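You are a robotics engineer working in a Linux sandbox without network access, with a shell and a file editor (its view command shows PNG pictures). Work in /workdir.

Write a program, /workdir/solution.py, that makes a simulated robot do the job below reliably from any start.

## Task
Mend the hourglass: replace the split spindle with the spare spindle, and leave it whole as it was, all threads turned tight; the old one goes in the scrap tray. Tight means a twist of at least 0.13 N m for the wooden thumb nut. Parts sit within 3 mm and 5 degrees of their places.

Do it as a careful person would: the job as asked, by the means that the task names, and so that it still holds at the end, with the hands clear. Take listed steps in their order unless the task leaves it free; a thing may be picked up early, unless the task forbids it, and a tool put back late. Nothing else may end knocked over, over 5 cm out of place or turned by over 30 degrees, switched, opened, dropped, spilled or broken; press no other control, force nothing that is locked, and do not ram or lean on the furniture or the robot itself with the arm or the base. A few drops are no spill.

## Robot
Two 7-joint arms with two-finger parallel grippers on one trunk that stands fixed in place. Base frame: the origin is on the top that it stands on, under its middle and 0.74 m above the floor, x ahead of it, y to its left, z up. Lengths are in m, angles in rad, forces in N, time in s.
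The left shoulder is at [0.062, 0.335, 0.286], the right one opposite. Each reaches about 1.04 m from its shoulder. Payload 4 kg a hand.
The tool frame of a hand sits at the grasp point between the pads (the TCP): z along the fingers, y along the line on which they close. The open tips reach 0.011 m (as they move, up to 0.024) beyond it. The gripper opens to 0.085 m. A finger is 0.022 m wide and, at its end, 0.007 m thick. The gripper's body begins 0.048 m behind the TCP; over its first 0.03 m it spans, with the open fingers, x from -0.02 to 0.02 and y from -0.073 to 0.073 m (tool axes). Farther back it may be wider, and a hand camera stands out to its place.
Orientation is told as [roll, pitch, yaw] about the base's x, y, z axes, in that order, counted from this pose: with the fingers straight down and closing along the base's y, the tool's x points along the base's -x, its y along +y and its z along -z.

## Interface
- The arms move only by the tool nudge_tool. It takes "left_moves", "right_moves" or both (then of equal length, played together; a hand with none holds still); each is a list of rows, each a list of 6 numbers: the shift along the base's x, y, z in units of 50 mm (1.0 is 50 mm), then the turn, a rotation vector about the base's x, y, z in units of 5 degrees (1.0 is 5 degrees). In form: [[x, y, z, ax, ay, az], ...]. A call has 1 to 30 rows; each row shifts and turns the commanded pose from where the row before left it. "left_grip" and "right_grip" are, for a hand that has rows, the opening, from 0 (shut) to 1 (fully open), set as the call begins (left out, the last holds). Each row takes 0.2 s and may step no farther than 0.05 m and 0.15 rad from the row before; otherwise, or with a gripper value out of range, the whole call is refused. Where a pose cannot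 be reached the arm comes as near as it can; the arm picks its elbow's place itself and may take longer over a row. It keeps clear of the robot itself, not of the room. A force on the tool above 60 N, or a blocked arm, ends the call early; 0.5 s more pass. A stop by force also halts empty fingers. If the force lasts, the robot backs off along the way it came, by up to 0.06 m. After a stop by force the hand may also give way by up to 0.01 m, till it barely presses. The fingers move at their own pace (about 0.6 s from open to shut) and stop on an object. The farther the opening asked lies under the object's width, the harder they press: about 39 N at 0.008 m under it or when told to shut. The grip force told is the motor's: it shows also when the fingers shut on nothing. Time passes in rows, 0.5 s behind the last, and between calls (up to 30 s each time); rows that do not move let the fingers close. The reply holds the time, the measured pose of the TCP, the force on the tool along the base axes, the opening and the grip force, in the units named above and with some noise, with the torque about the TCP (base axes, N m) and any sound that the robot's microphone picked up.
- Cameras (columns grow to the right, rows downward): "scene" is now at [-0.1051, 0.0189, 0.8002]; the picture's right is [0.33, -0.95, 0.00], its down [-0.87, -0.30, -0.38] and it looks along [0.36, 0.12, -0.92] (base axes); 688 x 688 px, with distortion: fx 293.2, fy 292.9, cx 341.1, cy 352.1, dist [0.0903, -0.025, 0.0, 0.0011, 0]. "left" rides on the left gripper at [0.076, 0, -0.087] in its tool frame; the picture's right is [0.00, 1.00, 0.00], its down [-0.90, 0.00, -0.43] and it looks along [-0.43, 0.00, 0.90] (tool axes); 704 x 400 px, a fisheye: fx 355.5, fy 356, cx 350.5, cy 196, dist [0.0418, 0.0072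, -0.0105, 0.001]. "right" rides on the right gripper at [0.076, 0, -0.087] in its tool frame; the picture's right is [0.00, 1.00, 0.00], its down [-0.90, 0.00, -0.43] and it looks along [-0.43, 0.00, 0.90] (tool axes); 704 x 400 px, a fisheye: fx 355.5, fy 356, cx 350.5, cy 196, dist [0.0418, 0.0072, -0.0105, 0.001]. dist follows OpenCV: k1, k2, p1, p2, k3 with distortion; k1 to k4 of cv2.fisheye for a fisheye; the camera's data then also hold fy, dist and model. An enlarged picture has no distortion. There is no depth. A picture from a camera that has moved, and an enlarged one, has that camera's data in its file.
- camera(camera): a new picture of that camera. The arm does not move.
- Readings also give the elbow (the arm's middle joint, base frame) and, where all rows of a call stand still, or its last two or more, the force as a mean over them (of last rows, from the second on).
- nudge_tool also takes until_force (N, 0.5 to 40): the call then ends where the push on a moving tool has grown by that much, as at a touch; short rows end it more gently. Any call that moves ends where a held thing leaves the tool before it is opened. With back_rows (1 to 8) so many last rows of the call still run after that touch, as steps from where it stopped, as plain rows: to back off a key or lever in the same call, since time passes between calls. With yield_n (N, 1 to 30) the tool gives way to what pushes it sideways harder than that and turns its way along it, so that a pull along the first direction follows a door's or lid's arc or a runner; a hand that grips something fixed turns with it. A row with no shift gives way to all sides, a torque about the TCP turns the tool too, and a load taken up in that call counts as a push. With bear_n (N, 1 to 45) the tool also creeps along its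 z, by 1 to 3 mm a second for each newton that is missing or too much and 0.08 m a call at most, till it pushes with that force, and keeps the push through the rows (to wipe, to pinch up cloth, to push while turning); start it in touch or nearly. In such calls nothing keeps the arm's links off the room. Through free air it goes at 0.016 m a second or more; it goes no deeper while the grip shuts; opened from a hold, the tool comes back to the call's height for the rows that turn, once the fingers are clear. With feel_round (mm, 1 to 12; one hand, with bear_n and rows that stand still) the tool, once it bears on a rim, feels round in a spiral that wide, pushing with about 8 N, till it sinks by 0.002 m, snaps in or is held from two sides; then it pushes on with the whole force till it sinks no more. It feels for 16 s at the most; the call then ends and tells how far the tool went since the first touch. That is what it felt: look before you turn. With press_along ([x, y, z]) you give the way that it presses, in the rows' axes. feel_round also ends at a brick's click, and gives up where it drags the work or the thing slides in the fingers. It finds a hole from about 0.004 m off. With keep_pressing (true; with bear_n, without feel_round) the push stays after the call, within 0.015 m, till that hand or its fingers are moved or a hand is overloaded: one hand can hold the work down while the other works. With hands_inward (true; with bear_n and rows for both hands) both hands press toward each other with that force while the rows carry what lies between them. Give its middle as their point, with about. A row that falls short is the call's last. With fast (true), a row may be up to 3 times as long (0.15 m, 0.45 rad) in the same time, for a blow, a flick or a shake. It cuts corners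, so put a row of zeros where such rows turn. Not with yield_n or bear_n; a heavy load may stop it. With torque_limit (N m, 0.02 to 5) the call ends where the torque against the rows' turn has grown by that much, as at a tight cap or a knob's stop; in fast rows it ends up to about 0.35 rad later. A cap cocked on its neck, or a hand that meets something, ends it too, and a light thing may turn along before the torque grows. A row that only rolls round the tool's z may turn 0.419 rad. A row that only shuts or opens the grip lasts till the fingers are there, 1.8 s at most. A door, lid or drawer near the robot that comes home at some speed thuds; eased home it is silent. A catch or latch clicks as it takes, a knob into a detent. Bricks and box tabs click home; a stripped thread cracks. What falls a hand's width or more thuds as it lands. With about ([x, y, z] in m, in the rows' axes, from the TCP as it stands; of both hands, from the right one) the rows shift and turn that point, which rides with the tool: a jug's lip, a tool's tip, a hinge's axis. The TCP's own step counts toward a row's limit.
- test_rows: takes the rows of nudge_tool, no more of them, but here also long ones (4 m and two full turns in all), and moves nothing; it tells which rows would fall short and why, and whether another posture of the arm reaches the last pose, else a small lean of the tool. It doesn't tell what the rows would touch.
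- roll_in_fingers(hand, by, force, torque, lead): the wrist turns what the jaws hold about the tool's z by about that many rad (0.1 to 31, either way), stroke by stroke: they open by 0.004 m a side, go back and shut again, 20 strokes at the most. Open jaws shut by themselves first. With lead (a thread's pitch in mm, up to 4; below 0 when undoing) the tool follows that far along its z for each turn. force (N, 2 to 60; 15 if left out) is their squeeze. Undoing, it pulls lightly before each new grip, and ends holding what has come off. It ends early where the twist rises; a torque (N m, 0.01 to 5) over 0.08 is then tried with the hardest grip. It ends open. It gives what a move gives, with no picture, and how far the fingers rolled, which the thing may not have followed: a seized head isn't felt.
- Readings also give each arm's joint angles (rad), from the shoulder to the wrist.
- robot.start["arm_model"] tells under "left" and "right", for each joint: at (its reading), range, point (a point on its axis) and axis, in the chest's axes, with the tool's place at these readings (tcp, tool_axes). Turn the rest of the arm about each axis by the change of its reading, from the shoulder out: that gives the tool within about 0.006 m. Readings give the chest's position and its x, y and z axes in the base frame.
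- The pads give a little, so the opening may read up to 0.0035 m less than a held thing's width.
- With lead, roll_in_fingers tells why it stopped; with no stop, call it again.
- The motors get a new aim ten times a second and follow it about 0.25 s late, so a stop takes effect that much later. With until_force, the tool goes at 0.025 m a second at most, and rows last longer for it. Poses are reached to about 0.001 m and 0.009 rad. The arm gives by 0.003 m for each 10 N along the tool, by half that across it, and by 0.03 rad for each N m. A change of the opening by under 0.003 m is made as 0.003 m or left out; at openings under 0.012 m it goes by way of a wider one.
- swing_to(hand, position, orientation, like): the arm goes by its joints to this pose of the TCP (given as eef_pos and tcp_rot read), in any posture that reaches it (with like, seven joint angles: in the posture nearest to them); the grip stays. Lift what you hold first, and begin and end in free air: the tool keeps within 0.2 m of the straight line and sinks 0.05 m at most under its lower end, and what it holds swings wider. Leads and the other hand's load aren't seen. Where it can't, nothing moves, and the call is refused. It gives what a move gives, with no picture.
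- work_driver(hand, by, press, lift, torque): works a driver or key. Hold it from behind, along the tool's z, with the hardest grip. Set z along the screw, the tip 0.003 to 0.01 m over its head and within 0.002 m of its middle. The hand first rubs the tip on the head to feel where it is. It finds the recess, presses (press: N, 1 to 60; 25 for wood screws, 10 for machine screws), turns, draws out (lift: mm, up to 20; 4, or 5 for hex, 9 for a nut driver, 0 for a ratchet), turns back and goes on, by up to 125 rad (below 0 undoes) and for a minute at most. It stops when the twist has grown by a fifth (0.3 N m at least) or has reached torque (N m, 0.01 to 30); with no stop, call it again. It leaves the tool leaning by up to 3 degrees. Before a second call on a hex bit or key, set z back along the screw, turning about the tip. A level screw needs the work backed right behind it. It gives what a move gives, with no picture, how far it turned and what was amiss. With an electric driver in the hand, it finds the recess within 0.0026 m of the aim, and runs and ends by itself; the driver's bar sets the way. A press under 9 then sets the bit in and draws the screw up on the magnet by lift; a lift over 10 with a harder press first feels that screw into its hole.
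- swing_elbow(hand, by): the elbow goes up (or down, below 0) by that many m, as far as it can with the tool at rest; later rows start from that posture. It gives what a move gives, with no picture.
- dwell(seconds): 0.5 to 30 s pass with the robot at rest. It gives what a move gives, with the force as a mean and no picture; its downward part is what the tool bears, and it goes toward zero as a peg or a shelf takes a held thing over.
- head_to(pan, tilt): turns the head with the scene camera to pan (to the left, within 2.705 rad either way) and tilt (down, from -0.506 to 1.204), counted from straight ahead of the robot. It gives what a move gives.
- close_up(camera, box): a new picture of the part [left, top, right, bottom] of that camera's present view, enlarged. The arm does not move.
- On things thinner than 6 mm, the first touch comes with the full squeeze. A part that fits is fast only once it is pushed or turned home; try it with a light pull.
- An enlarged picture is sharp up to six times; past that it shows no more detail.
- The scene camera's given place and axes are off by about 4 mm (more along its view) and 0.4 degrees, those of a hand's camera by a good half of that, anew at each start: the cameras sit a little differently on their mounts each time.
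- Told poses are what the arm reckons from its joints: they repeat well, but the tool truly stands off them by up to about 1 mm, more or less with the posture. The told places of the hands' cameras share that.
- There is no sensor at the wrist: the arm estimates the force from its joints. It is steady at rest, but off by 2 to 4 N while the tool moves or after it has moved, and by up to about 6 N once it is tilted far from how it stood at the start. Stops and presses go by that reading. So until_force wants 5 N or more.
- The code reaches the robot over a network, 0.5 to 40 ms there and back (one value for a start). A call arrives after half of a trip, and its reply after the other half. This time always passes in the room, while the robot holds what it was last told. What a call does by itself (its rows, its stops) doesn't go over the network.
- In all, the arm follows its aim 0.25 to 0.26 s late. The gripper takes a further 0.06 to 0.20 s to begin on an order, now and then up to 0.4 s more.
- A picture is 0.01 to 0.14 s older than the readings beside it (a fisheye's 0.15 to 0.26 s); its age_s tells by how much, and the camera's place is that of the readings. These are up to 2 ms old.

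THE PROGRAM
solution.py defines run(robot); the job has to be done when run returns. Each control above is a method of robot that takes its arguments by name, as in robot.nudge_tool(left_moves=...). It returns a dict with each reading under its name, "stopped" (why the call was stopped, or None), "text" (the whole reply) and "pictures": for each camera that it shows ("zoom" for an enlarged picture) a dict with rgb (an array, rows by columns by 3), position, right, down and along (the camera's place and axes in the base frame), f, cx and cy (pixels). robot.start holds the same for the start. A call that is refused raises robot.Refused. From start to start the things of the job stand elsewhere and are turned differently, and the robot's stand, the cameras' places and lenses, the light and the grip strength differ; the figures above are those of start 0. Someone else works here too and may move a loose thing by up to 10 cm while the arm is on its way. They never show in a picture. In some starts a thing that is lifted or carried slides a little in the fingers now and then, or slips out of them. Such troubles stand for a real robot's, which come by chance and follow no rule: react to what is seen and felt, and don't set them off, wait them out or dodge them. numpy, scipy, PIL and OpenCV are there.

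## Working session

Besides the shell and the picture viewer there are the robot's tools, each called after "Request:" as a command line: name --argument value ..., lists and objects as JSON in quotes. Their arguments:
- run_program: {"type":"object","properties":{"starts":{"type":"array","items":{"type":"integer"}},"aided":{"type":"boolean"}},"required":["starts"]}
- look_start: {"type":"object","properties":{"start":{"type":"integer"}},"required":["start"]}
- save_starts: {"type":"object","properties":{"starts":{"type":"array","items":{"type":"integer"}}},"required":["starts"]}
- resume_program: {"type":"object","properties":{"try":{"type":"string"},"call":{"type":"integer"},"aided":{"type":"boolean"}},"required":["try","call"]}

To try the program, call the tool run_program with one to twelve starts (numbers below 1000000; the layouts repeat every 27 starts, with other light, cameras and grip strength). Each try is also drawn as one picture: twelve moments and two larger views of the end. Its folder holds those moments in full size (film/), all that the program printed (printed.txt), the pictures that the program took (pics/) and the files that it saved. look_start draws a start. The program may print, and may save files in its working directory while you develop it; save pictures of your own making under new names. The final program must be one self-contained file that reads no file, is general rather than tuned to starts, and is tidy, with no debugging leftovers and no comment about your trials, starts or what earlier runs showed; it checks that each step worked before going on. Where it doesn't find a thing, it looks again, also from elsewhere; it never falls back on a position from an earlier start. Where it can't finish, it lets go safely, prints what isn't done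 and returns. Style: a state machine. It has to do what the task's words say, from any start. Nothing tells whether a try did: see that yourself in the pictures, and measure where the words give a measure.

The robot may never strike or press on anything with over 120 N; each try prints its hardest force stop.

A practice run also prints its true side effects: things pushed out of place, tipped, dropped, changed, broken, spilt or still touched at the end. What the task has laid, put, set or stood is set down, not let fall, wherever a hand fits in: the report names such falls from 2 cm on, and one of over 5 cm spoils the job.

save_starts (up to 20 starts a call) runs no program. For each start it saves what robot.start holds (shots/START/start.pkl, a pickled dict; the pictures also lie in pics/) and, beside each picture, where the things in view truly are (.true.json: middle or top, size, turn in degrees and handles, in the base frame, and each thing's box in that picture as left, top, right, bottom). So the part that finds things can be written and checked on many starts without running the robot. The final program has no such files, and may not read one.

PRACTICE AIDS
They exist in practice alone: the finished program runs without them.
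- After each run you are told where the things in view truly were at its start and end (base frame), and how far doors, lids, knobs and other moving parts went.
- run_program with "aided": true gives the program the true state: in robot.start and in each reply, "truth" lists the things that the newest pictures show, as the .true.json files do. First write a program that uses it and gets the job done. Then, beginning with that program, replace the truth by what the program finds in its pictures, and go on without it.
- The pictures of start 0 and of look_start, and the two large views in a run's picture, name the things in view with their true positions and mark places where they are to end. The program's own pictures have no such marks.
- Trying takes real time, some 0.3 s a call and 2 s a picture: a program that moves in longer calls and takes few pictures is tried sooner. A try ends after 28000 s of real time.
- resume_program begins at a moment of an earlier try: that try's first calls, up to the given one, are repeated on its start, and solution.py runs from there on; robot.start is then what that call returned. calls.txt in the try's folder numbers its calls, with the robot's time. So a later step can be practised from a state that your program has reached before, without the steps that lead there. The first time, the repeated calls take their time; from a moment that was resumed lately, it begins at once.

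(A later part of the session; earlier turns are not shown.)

```bash
cd /workdir; cat src/e_space.py src/f_plan.py
```

```text
# ---------------------------------------------------------------- room to move
# A pose is [x, y, z, lean about x, lean about y, roll]; roll is the bearing of the hand's camera.

UPPER_ARM, FOREARM, HAND_LENGTH = 0.4208, 0.3144, 0.3095
LOWEST_JOINTS = np.array([-2.9, -2.1, -1.0, 0.2, -2.6, 0.1, -2.86])
HIGHEST_JOINTS = np.array([2.9, 2.1, 1.0, 2.48, 2.6, 1.98, 2.86])
TRAVEL_HEIGHT = 0.35


def shoulder(hand):
    return np.array([0.06, 0.33 * SIDE[hand], 0.2857])


def upright(place, z, roll):
    return np.array([place[0], place[1], z, 0.0, 0.0, roll])


def leaning(place, toward, lean, roll):
    """A pose with the wrist leaning out toward a bearing."""
    return np.array([*place, -lean * np.sin(toward), lean * np.cos(toward), roll])


def raised(pose, z):
    return np.array([*pose[:2], z, *pose[3:]])


def moved(pose, shift=(0, 0, 0), roll=0.0):
    return pose + [*shift, 0, 0, roll]


def tool_axes(poses):
    poses = np.asarray(poses)
    return turn(poses[..., 3:] * [1, 1, 0]) @ turn(poses[..., 3:] * [0, 0, 1]) @ np.diag([1.0, -1.0, -1.0])


def middle_roll(hand, place):
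    """The roll that leaves the wrist midway between its stops."""
    return bearing(np.asarray(place[:2]) - shoulder(hand)[:2])


def within_stops(hand, place, roll):
    return middle_roll(hand, place) + wrap(roll - middle_roll(hand, place))


def between(start, end, step, angle_step):
    """Evenly spaced poses after start, up to end."""
    change = end - start
    turned = np.linalg.norm(change[3:5]) + abs(change[5])
    count = max(1, int(np.ceil(max(np.linalg.norm(change[:3]) / step, turned / angle_step) - 1e-6)))
    return start + change * np.arange(1, count + 1)[:, None] / count


def along(corners):
    return np.vstack([corners[0]] + [between(a, b, 0.02, 0.15) for a, b in zip(corners, corners[1:])])


def posture(hand, poses):
    """Joint angles, with the elbow straight up, and the elbow's place for each pose."""
    side, axes = SIDE[hand], tool_axes(poses)
    reach = poses[:, :3] - HAND_LENGTH * axes[:, :, 2] - shoulder(hand)
    bend = np.arccos(np.clip(((reach ** 2).sum(1) - UPPER_ARM ** 2 - FOREARM ** 2) / (2 * UPPER_ARM * FOREARM), -1, 1))
    swing = np.arctan2(reach[:, 1], reach[:, 0])
    lift = np.arctan2(np.hypot(reach[:, 0], reach[:, 1]), reach[:, 2]) \
        - np.arctan2(FOREARM * np.sin(bend), UPPER_ARM + FOREARM * np.cos(bend))
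    forearm = Rotation.from_euler("ZY", np.column_stack([swing, lift + bend])).as_matrix()
    wrist = forearm.transpose(0, 2, 1) @ axes @ np.diag([-1.0, -1.0, 1.0])
    joints = np.column_stack([-side * swing, lift, 0 * lift, bend, side * np.arctan2(wrist[:, 1, 2], wrist[:, 0, 2]),
                              np.arccos(np.clip(wrist[:, 2, 2], -1, 1)),
                              side * np.arctan2(wrist[:, 2, 1], -wrist[:, 2, 0])])
    outward = np.column_stack([np.sin(lift) * np.cos(swing), np.sin(lift) * np.sin(swing), np.cos(lift)])
    return joints, shoulder(hand) + UPPER_ARM * outward


def hand_balls(gap):
    """Balls (x, y, z, radius) in the tool frame that cover a hand, with some margin."""
    balls = [(0, 0, z, 0.055) for z in (-0.14, -0.18, -0.22, -0.26, -0.31)]
    balls += [(0, 0, -0.1, 0.048), (0.078, 0, -0.098, 0.036), (0.05, 0, -0.11, 0.03)]
    for side in (-1, 1):
        balls += [(x, side * (gap / 2 + 0.0035), z, 0.006) for x in (-0.007, 0.007) for z in (0.019, 0.009)]
        balls += [(0, side * (gap / 2 + 0.006), -0.006, 0.013), (0, side * (gap / 2 + 0.017), -0.032, 0.02),
                  (0, side * (0.03 + gap / 5), -0.064, 0.027)]
    return np.array(balls)


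def arm_balls(hand, poses, gap, load=()):
    """For each pose, the middles of balls that cover the arm and what it holds; and their radii."""
    _, elbows = posture(hand, poses)
    axes, balls = tool_axes(poses), np.vstack([hand_balls(gap), np.reshape(load, (-1, 4))])
    wrists = poses[:, :3] - HAND_LENGTH * axes[:, :, 2]
    shares = np.linspace(0, 1, 8)[:, None]
    links = [start[:, None] + shares * (elbows - start)[:, None] for start in (wrists, 0 * wrists + shoulder(hand))]
    middles = poses[:, None, :3] + balls[:, :3] @ axes.transpose(0, 2, 1)
    return np.concatenate([middles] + links, axis=1), np.r_[balls[:, 3], np.full(16, 0.055)]


def distance_to(corners, points):
    """How far points lie outside a convex outline; below zero inside it."""
    sides = np.roll(corners, -1, axis=0) - corners
    offsets = points[..., None, :] - corners
    shares = np.clip((offsets * sides).sum(-1) / np.maximum((sides ** 2).sum(-1), 1e-12), 0, 1)
    distance = np.linalg.norm(offsets - shares[..., None] * sides, axis=-1).min(-1)
    cross = sides[:, 0] * offsets[..., 1] - sides[:, 1] * offsets[..., 0]
    return np.where((cross > 0).all(-1) | (cross < 0).all(-1), -distance, distance)


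def rectangle(pose, length, width):
    return np.array([(at(pose, 0) + a * length / 2 * heading(pose[2]) + b * width / 2 * heading(pose[2] + TAU / 4))[:2]
                     for a, b in ((1, 1), (-1, 1), (-1, -1), (1, -1))])


class Bench:
    """The table's bare places and all that stands on it, as upright prisms."""

    def __init__(self):
        self.chart = Chart((0.12, 0.0), 0.39, 0.003)
        self.bare = np.zeros(self.chart.xy.shape[:2])
        self.prisms = {}
        self.put("post bracket", rectangle((0.01, 0, 0), 0.12, 0.056), 0.0, 0.125)
        self.put("post foot", (0, 0), 0.05, 0.06)
        for k, z in enumerate(np.arange(0.12, 0.8, 0.06)):
            self.put(f"post {k}", (-0.29 * (z - 0.09), 0), 0.03, z + 0.06, z)
        for hand in SIDE:
            self.put(f"{hand} column", shoulder(hand)[:2], 0.048, 0.3)

    def put(self, name, corners, radius, high, low=-1.0):
        self.prisms[name] = (np.reshape(corners, (-1, 2)), radius, low, high)

    def remove(self, prefix):
        self.prisms = {name: prism for name, prism in self.prisms.items() if not name.startswith(prefix)}

    def put_sheet(self, name, corners, facing):
        """A standing card, which slopes away from its long edge that faces a place."""
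        corners = cv2.convexHull(corners.astype(np.float32))[:, 0]
        rough = cv2.approxPolyDP(corners, 0.012, True)[:, 0]
        sides = np.roll(rough, -1, axis=0) - rough
        inward = sides[:, ::-1] * [-1, 1]
        inward *= np.sign((inward * (rough.mean(0) - rough)).sum(1, keepdims=True))
        toward = rough.mean(0) - facing[:2]
        front = np.argmax(inward @ toward)
        back = bearing(inward[front])
        for k, low in enumerate((0.0, 0.07, 0.14, 0.21)):
            middle = at(rough[front], 0) + (0.985 + low / 3) * heading(back)
            area, part = cv2.intersectConvexConvex(corners, rectangle((*middle[:2], back), 2, 3).astype(np.float32))
            if area > 0:
                self.put(f"{name} {k}", part.astype(float), 0.0, low + 0.07)

    def put_hourglass(self, pose, with_top):
        self.remove("hourglass")
        self.put("hourglass base", pose[:2], PLATE_RADIUS, 0.028)
        for k, (radius, low, high) in enumerate([(0.027, 0, 0.06), (0.02, 0, 0.07), (0.012, 0, 0.15),
                                                 (0.02, 0.104, 0.15), (0.027, 0.114, 0.15)]):
            self.put(f"hourglass glass {k}", pose[:2], radius, high, low)
        for k, rod in enumerate(rod_places(pose, 0)):
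            self.put(f"hourglass rod {k}", rod[:2], 0.0075, ROD_TOP + 0.013 * with_top)
        if with_top:
            self.put("hourglass top", pose[:2], PLATE_RADIUS, PLATE_TOP, SPINDLE_TOP)
            self.put("hourglass knob", pose[:2], 0.013, PLATE_TOP + 0.016, PLATE_TOP)

    def gaps(self, hand, poses, gap, other=None, load=(), ignore=()):
        """For each pose, the least room round the arm; -1 where it is out of reach.

        other is the pose of the other hand.
        """
        poses = np.atleast_2d(poses)
        joints, _ = posture(hand, poses)
        middles, radii = arm_balls(hand, poses, gap, load)
        least = np.where(((joints > LOWEST_JOINTS) & (joints < HIGHEST_JOINTS)).all(1), 1.0, -1.0)
        for name, (corners, radius, low, high) in self.prisms.items():
            if name.startswith(tuple(ignore)):
                continue
            some = slice(-16) if name == f"{hand} column" else slice(None)
            aside = distance_to(corners, middles[:, some, :2]) - radius
            above = np.maximum(middles[:, some, 2] - high, low - middles[:, some, 2])
            away = np.hypot(np.maximum(aside, 0), np.maximum(above, 0)) + np.minimum(np.maximum(aside, above), 0)
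            least = np.minimum(least, (away - radii[some]).min(1))
        if other is not None:
            other_middles, other_radii = arm_balls(other_hand(hand), other[None], 0.04)
            apart = np.linalg.norm(middles[:, :, None] - other_middles[0], axis=-1) - radii[:, None] - other_radii
            least = np.minimum(least, apart.min((1, 2)))
        return least

    def room(self, hand, corners, gap, **details):
        """The least room along a path through these poses."""
        poses = along(corners)
        joints, _ = posture(hand, poses)
        if len(poses) > 1 and abs(np.diff(joints, axis=0)).max() > 1.0:
            return -1.0
        return self.gaps(hand, poses, gap, **details).min()

    def roll_range(self, hand, place, z, gap, **details):
        """The widest span of rolls through which an upright hand can turn at a place."""
        rolls = middle_roll(hand, place) + np.linspace(-2.65, 2.65, 29)
        free = self.gaps(hand, [upright(place, z, roll) for roll in rolls], gap, **details) > 0
        changes = np.flatnonzero(np.diff(np.r_[False, free, False])).reshape(-1, 2)
        first, past = max(changes, key=lambda span: span[1] - span[0], default=(14, 15))
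        return rolls[first], rolls[past - 1]

    def spots(self, radius, near):
        """Bare places with room for a thing of this radius, nearest first."""
        places = self.chart.xy[::4, ::4][self.bare[::4, ::4] > radius]
        for name, (corners, size, low, _) in self.prisms.items():
            if low < 0.03:
                places = places[distance_to(corners, places) - size > radius]
        return places[np.argsort(np.linalg.norm(places - near[:2], axis=1))]


def other_hand(hand):
    return "left" if hand == "right" else "right"


def rest_pose(hand):
    place = (0.33, 0.4 * SIDE[hand])
    return upright(place, 0.45, within_stops(hand, place, -1.55 * SIDE[hand]))


# ---------------------------------------------------------------- plans

NUT_GRIP = 0.027        # the TCP over a gripped nut's foot
KNOB_GRIP = 0.0265      # the TCP over the top's upper face
SPARE_GRIP = -0.008     # the TCP over the spare's upper end
SPLIT_GRIP = 0.009      # the TCP over the split spindle's upper end
CARRY_HEIGHT = 0.235
SPINDLE_CARRY_HEIGHT = 0.32
NUT_LOAD = [(0, 0, 0.016, 0.014)]
TOP_LOAD = [(*(0.052 * heading(a))[:2], 0.032, 0.014) for a in np.arange(16) * TAU / 16]
SPINDLE_LOAD = [(0, 0, z, 0.012) for z in np.linspace(0.03, 0.12, 6)]


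def hold_path(rod, toward, lean, hand):
    """From travel height to a grip on a spindle's waist, with the camera underneath."""
    waist = at(rod, 0.075)
    pose = leaning(waist, toward, lean, within_stops(hand, waist + 0.25 * heading(toward), toward))
    back = -tool_axes(pose)[:, 2]
    ready = moved(pose, 0.075 * back + 0.02 * heading(toward))
    return [raised(ready, TRAVEL_HEIGHT), ready, moved(pose, 0.045 * back), moved(pose, 0.013 * back)]


def plan_hold(bench, glass, helper):
    """The best way for a hand to steady the hourglass by a spindle while the other turns the nuts."""
    worker, options = other_hand(helper), []
    for k, rod in enumerate(rod_places(glass, 0)):
        for offset in np.radians(np.arange(-48, 49, 6)):
            for lean in np.radians([44, 52, 60]):
                toward = glass[2] + k * TAU / 3 + offset
                path = hold_path(rod, toward, lean, helper)
                if bench.gaps(helper, path, 0.028, ignore=[f"hourglass rod {k}"]).min() < 0:
                    continue
                room = bench.room(helper, path, 0.028, other=rest_pose(worker), ignore=[f"hourglass rod {k}"])
                far_room = bench.room(helper, path, 0.028, ignore=["hourglass"])
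                if room > 0:
                    merit = 20 * min(far_room, 0.03) + 60 * min(room, 0.004) - 0.5 * offset ** 2 - abs(lean - 0.9)
                    options.append((merit, k, toward, lean, path))
    best = None
    for merit, k, toward, lean, path in sorted(options, key=lambda option: -option[0])[:12]:
        spans = [np.ptp(stroke_range(bench, worker, rod, path[-1])) for rod in rod_places(glass, 0)]
        merit += 0.2 * np.mean(spans)
        if min(spans) > 1.2 and (best is None or merit > best["merit"]):
            best = dict(merit=merit, hand=helper, rod=k, path=path)
    return best


def stroke_range(bench, hand, rod, other):
    return bench.roll_range(hand, rod, PLATE_TOP + NUT_GRIP, 0.034, other=other, ignore=["hourglass"])


def carry_path(start, end, height):
    return [start, raised(start, height), raised(end, height), end]


def plan_parking(bench, hand, start, radius, grip_height, load, other):
    """A path that takes a gripped part from start to a bare spot; None if there is none."""
    for margin in (0.018, 0.006):
        for spot in bench.spots(radius + margin / 3, start):
            ends = np.array([upright(spot, grip_height, middle_roll(hand, spot) + roll)
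                             for roll in np.linspace(-2.5, 2.5, 11)])
            gaps = np.minimum(bench.gaps(hand, ends, 0.04, other=other), 0.02)
            for k in np.argsort(0.001 * abs(ends[:, 5] - start[5]) - gaps)[:2]:
                path = carry_path(start, ends[k], CARRY_HEIGHT)
                if gaps[k] > margin and bench.room(hand, path[2:], 0.04, other=other, load=load) > margin \
                        and bench.room(hand, path[1:3], 0.025, other=other, load=load) > 0:
                    return path
    return None


def spindle_grips(bench, hand, glass, k, z):
    """Upright grips on the head of spindle k that keep the fingers off the glass, the roomiest first."""
    rod, options = rod_places(glass, 0)[k], []
    for side in (0, np.pi):
        for offset in (0, -0.25, 0.25):
            grip = upright(rod, z, within_stops(hand, rod, glass[2] + k * TAU / 3 + side + offset))
            path = [raised(grip, TRAVEL_HEIGHT), grip]
            room = bench.room(hand, path, 0.03, other=rest_pose(other_hand(hand)), ignore=[f"hourglass rod {k}"])
            if room > 0:
                options.append((abs(offset) + 0.05 * abs(grip[5] - middle_roll(hand, rod)), grip))
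    return [grip for _, grip in sorted(options, key=lambda option: option[0])]


def lay_path(tray, toward, lean, roll):
    """Poses that set a spindle's foot in the tray and let it swivel in the fingers until it lies."""
    hinge = SPLIT_GRIP + 0.006
    length = SPINDLE_LENGTH - 0.006
    foot = at(tray, 0.009) - 0.056 * heading(toward)
    poses = []
    for share in np.linspace(0, 1, 9):
        slope = lean + share * (np.radians(86.5) - lean)
        head = foot + length * (np.sin(slope) * heading(toward) + np.cos(slope) * UP)
        pose = leaning(head, toward, lean * (1 - share), roll)
        poses.append(moved(pose, -hinge * tool_axes(pose)[:, 2]))
    return poses


def plan_scrapping(bench, hand, glass, k, tray):
    """The grip on the split spindle, the path to the tray and the poses that lay it down."""
    best, other = None, rest_pose(other_hand(hand))
    grips = spindle_grips(bench, hand, glass, k, SPINDLE_TOP + SPLIT_GRIP)[:3]
    for toward in tray[2] + np.add.outer((0, np.pi), (0, -0.3, 0.3)).ravel():
        for side, lean in itertools.product((0, np.pi), (0.7, 0.56, 0.44)):
            laying = lay_path(tray, toward, lean, within_stops(hand, tray, toward + side))
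            room = bench.room(hand, laying + [raised(laying[-1], TRAVEL_HEIGHT)], 0.03, other=other, ignore=["tray"])
            for grip in grips if room > 0 else ():
                carry = [raised(grip, SPINDLE_CARRY_HEIGHT), upright(tray, SPINDLE_CARRY_HEIGHT, laying[0][5]),
                         raised(laying[0], 0.2), moved(laying[0], 0.012 * UP)]
                least = min(room, bench.room(hand, carry, 0.014, other=other, load=SPINDLE_LOAD,
                                             ignore=["tray", f"hourglass rod {k}"]))
                merit = min(least, 0.02) + 0.08 * lean - 0.001 * abs(laying[0][5] - grip[5]) \
                    - 0.02 * abs(np.sin(toward - tray[2]))
                if least > 0 and (best is None or merit > best["merit"]):
                    best = dict(merit=merit, hand=hand, grip=grip, carry=carry, laying=laying, lean=lean)
    return best


def plan_fetching(bench, hand, glass, k, spare):
    """The grip on the spare in its block and the grip with which it ends on rod k."""
    best, other = None, rest_pose(other_hand(hand))
    for seat in spindle_grips(bench, hand, glass, k, SPINDLE_TOP + SPARE_GRIP)[:3]:
        for roll in middle_roll(hand, spare) + np.linspace(-2.6, 2.6, 27):
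            grip = upright(spare, SPARE_TOP + SPARE_GRIP, roll)
            room = bench.room(hand, carry_path(grip, seat, SPINDLE_CARRY_HEIGHT)[:3], 0.034, other=other,
                              ignore=["spare"])
            merit = min(room, 0.02) - 0.002 * abs(roll - seat[5])
            if room > 0 and (best is None or merit > best["merit"]):
                best = dict(merit=merit, hand=hand, grip=grip, seat=seat)
        if best:
            break
    return best


def plan_lifting(bench, hand, glass):
    """A path that takes the top by its knob to a bare spot; None if there is none."""
    other = rest_pose(other_hand(hand))
    grips = np.array([upright(glass, PLATE_TOP + KNOB_GRIP, middle_roll(hand, glass) + roll)
                      for roll in (0, -0.7, 0.7, -1.4, 1.4)])
    gaps = np.minimum(bench.gaps(hand, grips, 0.045, other=other, ignore=["hourglass"]), 0.02)
    if gaps.max() < 0:
        return None
    return plan_parking(bench, hand, grips[np.argmax(gaps)], PLATE_RADIUS + 0.003, 0.015 + KNOB_GRIP, TOP_LOAD, other)
```

```bash
cd /workdir; cat src/g_arm.py; cat dev.py stubs.py mock.py build.sh lg.sh
```

```text
# ---------------------------------------------------------------- one arm

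class Trouble(Exception):
    """A step did not work."""


class Arm:
    """Moves one arm, keeps track of its commanded pose and takes pictures with its camera."""

    CAMERA_PLACE = np.array([0.076, 0.0, -0.087])
    CAMERA_AXES = np.array([[0.0, 1.0, 0.0], [-0.9, 0.0, -0.43], [-0.43, 0.0, 0.9]]).T

    def __init__(self, robot, hand):
        self.robot, self.hand = robot, hand
        self.reply = robot.start
        self.aim = np.zeros(6)
        self.aim = self.pose()
        self.mount = np.zeros(6)
        self.grey = None

    def read(self, name):
        return np.array(self.reply[f"{self.hand}_{name}"], float)

    def axes(self):
        return Rotation.from_euler("xyz", self.read("tcp_rot")).as_matrix() @ np.diag([-1.0, 1.0, -1.0])

    def point(self, offset=(0, 0, 0)):
        """Where a point of the tool frame is."""
        return self.read("eef_pos") + self.axes() @ offset

    def pose(self):
        axes = self.axes()
        hinge = np.cross(UP, -axes[:, 2])
        lean = hinge * np.arctan2(np.linalg.norm(hinge), -axes[2, 2]) / max(np.linalg.norm(hinge), 1e-9)
        roll = self.aim[5] + wrap(bearing(turn(lean).T @ axes[:, 0]) - self.aim[5])
        return np.array([*self.point(), *lean[:2], roll])

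    def gap(self):
        return float(self.read("finger_gap"))

    def swing(self, pose):
        """Goes by the joints to a pose in free air, into the posture that the plans assume."""
        orientation = Rotation.from_matrix(tool_axes(pose) @ np.diag([-1.0, 1.0, -1.0])).as_euler("xyz")
        self.reply = self.robot.swing_to(hand=self.hand, position=pose[:3].tolist(), orientation=orientation.tolist(),
                                         like=posture(self.hand, pose[None])[0][0].tolist())
        self.aim = pose.copy()
        if self.reply["stopped"]:
            self.aim = self.pose()
            raise Trouble(f"the {self.hand} arm was stopped: {self.reply['stopped']}")

    def follow(self, poses, grip=None, **guards):
        """One row for each pose. Returns whether one of the guards ended the move."""
        poses = np.reshape(poses, (-1, 6))
        for first in range(0, len(poses), 30):
            path = np.vstack([self.aim, poses[first:first + 30]])
            axes = tool_axes(path)
            turns = Rotation.from_matrix(axes[1:] @ axes[:-1].transpose(0, 2, 1)).as_rotvec()
            rows = np.hstack([np.diff(path[:, :3], axis=0) / 0.05, np.degrees(turns) / 5]).round(6)
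            orders = {f"{self.hand}_moves": rows.tolist(), **guards}
            if grip is not None and first == 0:
                orders[f"{self.hand}_grip"] = grip / 0.085
            self.reply = self.robot.nudge_tool(**orders)
            self.aim = path[-1]
            if self.reply["stopped"]:
                self.aim = self.pose()
                if guards:
                    return True
                raise Trouble(f"the {self.hand} arm was stopped: {self.reply['stopped']}")
        return False

    def glide(self, *corners, step=0.03, grip=None, **guards):
        """Goes through poses in straight lines."""
        legs = [between(a, b, step, 0.13) for a, b in zip((self.aim, *corners), corners)]
        return self.follow(np.vstack([pose for leg in legs for pose in (leg, leg[-1:])]), grip, **guards)

    def reach(self, *corners, step=0.03, grip=None):
        """Glides through free air and makes sure of having arrived."""
        self.glide(*corners, step=step, grip=grip)
        for slack in (0.002, 0.003, None):
            miss = abs(self.pose() - self.aim)
            if slack is None and (miss[:3].max() > 0.004 or miss[3:].max() > 0.04):
                raise Trouble(f"the {self.hand} hand does not reach its place")
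            if slack is None or (miss[:3].max() < slack and miss[3:].max() < 10 * slack):
                return
            self.aim = self.pose()
            self.glide(corners[-1], step=step)

    def grip(self, gap):
        self.follow([self.aim, self.aim], gap)

    def rise(self, z=TRAVEL_HEIGHT, grip=None):
        if self.aim[2] < z - 0.005:
            self.glide(raised(self.aim, z), grip=grip)

    def travel(self, pose, grip=None):
        """With an empty hand: up, across at a safe height and straight down to a pose."""
        self.rise()
        self.swing(raised(pose, max(pose[2], TRAVEL_HEIGHT)))
        self.reach(pose, grip=grip)

    def rest(self):
        if np.linalg.norm(self.aim[:3] - rest_pose(self.hand)[:3]) > 0.01:
            self.rise()
            self.swing(rest_pose(self.hand))

    def line_up(self, target, z, tip=(0, 0, 0), roll=None):
        """Comes down to z in ever smaller stages, steering a point of the tool over the target."""
        for height in (0.005, 0.003, 0.002, 0.001, 0.0):
            miss = at(target, 0) - at(self.point(tip), 0)
            twist = 0.0 if roll is None else wrap(roll - self.pose()[5])
            if height < 0.002 and np.linalg.norm(miss) < 0.0004 and abs(twist) < 0.005:
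                break
            share = 1.0 if height > 0.004 else 0.7
            self.glide(raised(moved(self.aim, share * miss, share * twist), z + height), step=0.01)
        if self.aim[2] > z + 1e-5:
            self.glide(raised(self.aim, z))

    def feel_down(self, z, step=0.001, force=5):
        """Lowers the hand toward z till something bears it; returns whether anything did."""
        return self.follow(between(self.aim, raised(self.aim, z), step, 0.1), until_force=force)

    def look(self, middle, half):
        """An enlarged picture that reaches about half (m) round a point."""
        self.follow([self.aim])
        lens = self.robot.start["pictures"][self.hand]
        local = (middle - self.point(self.CAMERA_PLACE)) @ self.axes() @ self.CAMERA_AXES
        off_axis = np.arctan2(np.hypot(*local[:2]), local[2])
        pixel = np.array([lens["cx"], lens["cy"]]) + lens["f"] * off_axis * local[:2] / max(np.hypot(*local[:2]), 1e-6)
        size = np.array(lens["rgb"].shape[1::-1])
        reach = min(lens["f"] * np.arctan(half / np.linalg.norm(local)), size[1] / 2)
        pixel = np.clip(pixel, reach, size - reach)
        reply = self.robot.close_up(camera=self.hand, box=[int(v) for v in (*(pixel - reach), *(pixel + reach))])
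        return View(reply["pictures"]["zoom"], self.mount)


# ================================================================ development only
import pickle as _pk, time as _tm, traceback as _tb
class Logged:
    def __init__(s, r):
        s.r=r; s.start=r.start; s.Refused=r.Refused; s.n=0; s.truth=r.start.get('truth') or []; s.f=open('log.txt','a'); s.pics=[]; s.tag=''; s.t=r.start['time_s']; s.job=None; s.prev={}
    def note(s,*a): print(*a,file=s.f,flush=True)
    def changes(s):
        o=[]; cnt={}
        for t in s.truth:
            i=cnt[t['name']]=cnt.get(t['name'],0)+1; key=(t['name'],i)
            v=(tuple(t.get('centre',t.get('top'))),t['yaw'],t.get('tilt'))
            if s.prev.get(key)!=v and t['name']!='hourglass leaflet':
                nm=t['name'].replace('hourglass ','').replace('wooden thumb ','').replace(' spindle','')
                o.append('%s%d(%s y%d t%s)'%(nm,i,','.join('%d'%round(x*1000) for x in v[0]),v[1],v[2]))
            s.prev[key]=v
        return ' '.join(o)
    def __getattr__(s,name):
        fn=getattr(s.r,name)
        def call(**k):
            try: r=fn(**k)
            except s.Refused as e: s.note(s.n,name,'REFUSED',e); s.n+=1; raise
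            s.n+=1
            if r.get('truth'): s.truth=r['truth']
            h=k.get('hand') or ('left' if 'left_moves' in k else 'right' if 'right_moves' in k else None)
            s.t=r.get('time_s',s.t); o=f"{s.n} t{s.t:.0f} {name[:5]}"
            if h and h+'_eef_pos' in r:
                o+=f" {h[0]} n{len(k.get(h+'_moves',[]))} {np.round(np.array(r[h+'_eef_pos'])*1000,1).tolist()} r{np.round(np.degrees(r[h+'_tcp_rot']),1).tolist()} F{r[h+'_ft_force']} Tz{r[h+'_wrist_torque'][2]} g{r[h+'_finger_gap']*1000:.1f}/{r[h+'_gripper_force']:.0f} J3 {r[h+'_joint angles'][2]:.1f}"
                o+=''.join(f' {a}={b}' for a,b in k.items() if a in('until_force','torque_limit'))
            ex=[l for l in r['text'].split('\n') if l and not l.startswith(('left','right','chest','head ','time','truth'))] if name not in('camera','close_up') else []
            s.note(o,('STOP '+r['stopped']) if r.get('stopped') else '',str(ex)[:300] if ex else '','|',s.changes())
            if name=='close_up':
                a=s.job.arms.get(k['camera']); p=r['pictures']['zoom']
                s.pics.append(dict(n=s.n,tag=s.tag,cam=k['camera'],pic={**{q:v for q,v in p.items() if q!='rgb'},'png':cv2.imencode('.png',p['rgb'])[1]},truth=s.truth,glass=None if s.job.glass is None else s.job.glass.copy(),
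                    **({} if a is None else dict(mount=a.mount.copy(),grey=a.grey,place=a.point(),rot=a.read('tcp_rot'),gap=a.gap()))))
                _pk.dump(s.pics[-1],open('shot%03d.pkl'%s.n,'wb')); s.pics.pop()
            return r
        return call
def _truth(job,name): return [t for t in job.robot.truth if t['name']==name]
def _tpose(job,name='hourglass base'):
    t=_truth(job,name)
    return np.array([*t[0]['centre'][:2],np.radians(t[0]['yaw']-90)]) if t else None
def _traced(name):
    fn=getattr(Job,name)
    def f(self,*a,**k):
        self.robot.tag=name; r=fn(self,*a,**k)
        o=f'  > {name} {np.round(np.array(r,float)*1000,1).tolist() if isinstance(r,np.ndarray) else r}'
        self.robot.note(o); return r
    setattr(Job,name,f)
_lu=Arm.line_up
def _line_up(self,target,z,tip=(0,0,0),roll=None):
    _lu(self,target,z,tip,roll); self.robot.note('  > line_up miss',np.round((self.point(tip)[:2]-target[:2])*1000,2),'tip',np.round(np.array(tip)*1000,1),'aim off',np.round((self.point()-self.aim[:3])*1000,1))
Arm.line_up=_line_up
def _dump(job,state):
    d={k:v for k,v in job.__dict__.items() if k not in('robot','arms','bench','scene')}
    _pk.dump(dict(job=d,bench={k:v for k,v in job.bench.__dict__.items() if k!='chart'},scene=job.scene and job.scene.__dict__,state=state.name,n=job.robot.n,
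        arms={h:{k:v for k,v in a.__dict__.items() if k not in('robot','reply')} for h,a in job.arms.items()}),open('ck%03d_%s.pkl'%(job.robot.n,state.name),'wb'))
def _staged(name):
    fn=getattr(Job,name)
    def f(self):
        self.robot.note('==',name,self.robot.n); self.robot.tag=name
        if name not in ('survey','calibrate'): _dump(self,State[name.upper()])
        return fn(self)
    setattr(Job,name,f)
def run(robot):
    if 'stubs' in globals(): stubs()
    for n in dir(Job):
        if n.startswith(('see_','calibrate_')): _traced(n)
    for st in State:
        if hasattr(Job,st.name.lower()): _staged(st.name.lower())
    L=Logged(robot); job=L.job=Job(L); t0=_tm.time(); state=State.SURVEY
    if RESUME:
        d=_pk.load(open(RESUME,'rb')); job.__dict__.update(d['job']); job.bench.__dict__.update(d['bench']); L.n=d['n']; state=State[d['state']]
        job.scene=View.__new__(View); job.scene.__dict__.update(d['scene'])
        first=_pk.load(open(RESUME.rsplit('/',1)[0]+'/lens.pkl','rb')); L.start={**robot.start,'pictures':first}
        for h,a in job.arms.items(): a.__dict__.update(d['arms'][h])
    _pk.dump({h:L.start['pictures'][h] for h in SIDE},open('lens.pkl','wb'))
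    try: job.run(state)
    except Exception: L.note(_tb.format_exc()); print(_tb.format_exc()[-120:])
    print('end t%.0f w%.0f n%d'%(L.t,_tm.time()-t0,L.n))
def stubs():
    def shifted(job,name,guess):
        t=_tpose(job,name)
        if t is None: return guess
        ref=job.__dict__.setdefault('ref',{})
        if name not in ref: ref[name]=(job.seen_by[job.worker().hand].copy(),job.ref0)
        g0,t0=ref[name]; d=t-t0; d[2]=wrap(d[2])
        return g0+d*(abs(d)>[.0015,.0015,.02])
    cal=Job.calibrate
    def calibrate(self):
        r=cal(self); self.ref0=_tpose(self); return r
    Job.calibrate=calibrate
    def own(job,arm,pose): return pose+job.seen_by[arm.hand]-job.seen_by[job.worker().hand]
    def see_bare_top(self,arm,guess,z):
        view=arm.look(at(guess,z),0.08)
        xy,sh=fit_outlines(lambda p:[(view,P) for P in top_parts([*p,0],[],z)],guess[:2],[.004,.004],(20,14,9,6,4,2.5))
        t=_tpose(self,'hourglass top')
        yaw=guess[2] if t is None else guess[2]+wrap(t[2]-guess[2],TAU/3)*(abs(wrap(t[2]-guess[2],TAU/3))>.025)
        return np.array([*xy,yaw])
    def see_rods(self,arm,guess):
        arm.look(at(guess,0.16),0.085); return own(self,arm,shifted(self,'hourglass base',guess))
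    def see_split(self,arm):
        c=_truth(self,'split spindle')[0]['centre']
        return int(np.argmin([np.linalg.norm(r[:2]-c[:2]) for r in rod_places(self.glass,0)]))
    def see_held_top(self,arm): arm.look(arm.point((0,0,.027)),0.075)
    def see_held_spindle(self,arm,grip): arm.look(arm.point((0,0,.11)),0.05)
    def see_spare(self,arm):
        view=arm.look(at(self.spare,SPARE_TOP-.01),0.05); c=np.array(_truth(self,'spare spindle')[0]['centre'][:2])
        ring=surface([(.007,0)])
        xy,sh=fit_outlines(lambda p:[(view,ring+at(p,SPARE_TOP))],c,[.002,.002],(12,8,5,3))
        self.robot.note('spare fit',np.round((xy-c)*1000,1),sh)
        return xy if np.linalg.norm(xy-c)<.003 else c
    def see_rod_end(self,arm,k):
        arm.look(rod_places(self.glass,ROD_TOP)[k]*.6+at(self.glass,ROD_TOP)*.4,0.07)
        self.glass=own(self,arm,shifted(self,'hourglass base',self.glass)); return rod_places(self.glass,PLATE_TOP)[k]
    for f in (see_bare_top,see_rods,see_split,see_held_top,see_held_spindle,see_spare,see_rod_end): setattr(Job,f.__name__,f)
    tg=Job.tighten
    def tighten(self,arm,seat,low,high):
        if len(self.nuts_on)==1:
            self.stroke(arm,moved(seat,roll=(low-high)/3),NUT_CLEAR)
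            arm.reply=self.robot.roll_in_fingers(hand=arm.hand,by=1.5,torque=0.22,lead=0.8); arm.aim=arm.pose()
        else: tg(self,arm,seat,low,high)
    Job.tighten=tighten
# dry run: flushes out python errors; every Trouble is only noted
import sys,os,re,pickle,numpy as np
from ld import *
K=int(sys.argv[1]) if len(sys.argv)>1 else 29
S=surveys()[K]; start=pickle.load(open('shots/%d/start.pkl'%(K%27),'rb'))
src=open('solution.py').read()
src=re.sub(r'raise Trouble\(','NOTE(',src)
seen=set()
def NOTE(m,*a):
    if m not in seen: print('note:',m); seen.add(m)
os.makedirs('/tmp/mock',exist_ok=True); os.chdir('/tmp/mock'); os.system('rm -f /tmp/mock/*')
exec(src)
D=np.diag([-1.,1,-1])
class R:
    class Refused(Exception): pass
    def __init__(s):
        s.start={**start,'truth':S['truth']}; s.t=0
        s.p={h:np.array(start[h+'_eef_pos'],float) for h in SIDE}; s.R={h:Rotation.from_euler('xyz',start[h+'_tcp_rot']) for h in SIDE}; s.g={h:.085 for h in SIDE}
    def rep(s,**k):
        r=dict(start); r.update(time_s=s.t,stopped=None,text='',truth=S['truth'],**k)
        for h in SIDE: r[h+'_eef_pos']=s.p[h].tolist(); r[h+'_tcp_rot']=s.R[h].as_euler('xyz').tolist(); r[h+'_finger_gap']=s.g[h]
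        return r
    def nudge_tool(s,**k):
        for h in SIDE:
            rows=k.get(h+'_moves')
            if rows is None: continue
            assert 1<=len(rows)<=30
            if h+'_grip' in k: assert 0<=k[h+'_grip']<=1; s.g[h]=k[h+'_grip']*.085
            for r in rows:
                r=np.array(r); assert np.linalg.norm(r[:3])<=1.0001
                a=np.radians(5*r[3:]); z=s.R[h].apply([0,0,1])
                assert np.linalg.norm(a)<=.15 or (np.linalg.norm(np.cross(a,z))<.01 and np.linalg.norm(r[:3])<.02),(r,z)
                s.p[h]=s.p[h]+r[:3]*.05; s.R[h]=Rotation.from_rotvec(a)*s.R[h]
            s.t+=.2*len(rows)+.5
        return s.rep()
    def swing_to(s,hand,position,orientation,like):
        s.p[hand]=np.array(position); s.R[hand]=Rotation.from_euler('xyz',orientation); s.t+=3; return s.rep()
    def head_to(s,**k): return s.rep()
    def dwell(s,**k): return s.rep()
    def roll_in_fingers(s,**k): return s.rep()
    def camera(s,camera): return dict(text='',pictures={'scene':S['scene']})
    def close_up(s,camera,box):
        assert box[2]>box[0] and box[3]>box[1],box
        return dict(text='',pictures={'zoom':S['zoom'] if camera=='scene' else S['views'][0][0]})
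def cc(self,arm): arm.grey=table_colour(self.scene); return self.glass.copy()
Job.calibrate_camera=cc
_sn=Job.see_nut
Job.see_nut=lambda self,arm,foot:(_sn(self,arm,foot),foot)[1]
run(R())
#!/bin/bash
# build.sh final | dev [checkpoint]
cd /workdir
cat src/*.py > solution.py
if [ "$1" = dev ]; then cat dev.py >> solution.py; [ -f stubs.py ] && cat stubs.py >> solution.py; echo "RESUME='$2'" >> solution.py; fi
python3 -m py_compile solution.py && wc -l solution.py
#!/bin/bash
# lg.sh run_dir first last [width]
awk -v a=$2 -v b=$3 '{ if ($1 ~ /^[0-9]+$/) n=$1; if (n>=a && n<=b) print }' runs/$1/log.txt | grep -v " close  " | sed -E 's/ nudge / /; s/J3 -?0\.[0-3] //; s/  +/ /g; s/, /,/g; s/sand glass1\([^)]*\) ?//; s/STOP stopped in row ([0-9]+) \([a-z ]+\): the (force|torque)[^|]*/STOP\1 \2 /; s/ t[0-9]+ / /; s/scrap tray1\([^)]*\) ?//; s/until_force/uf/; s/torque_limit/tl/; s/ \| $//; s/r\[-?0\.[0-3],-?0\.[0-3],/r[/' | cut -c1-${4:-200}
```

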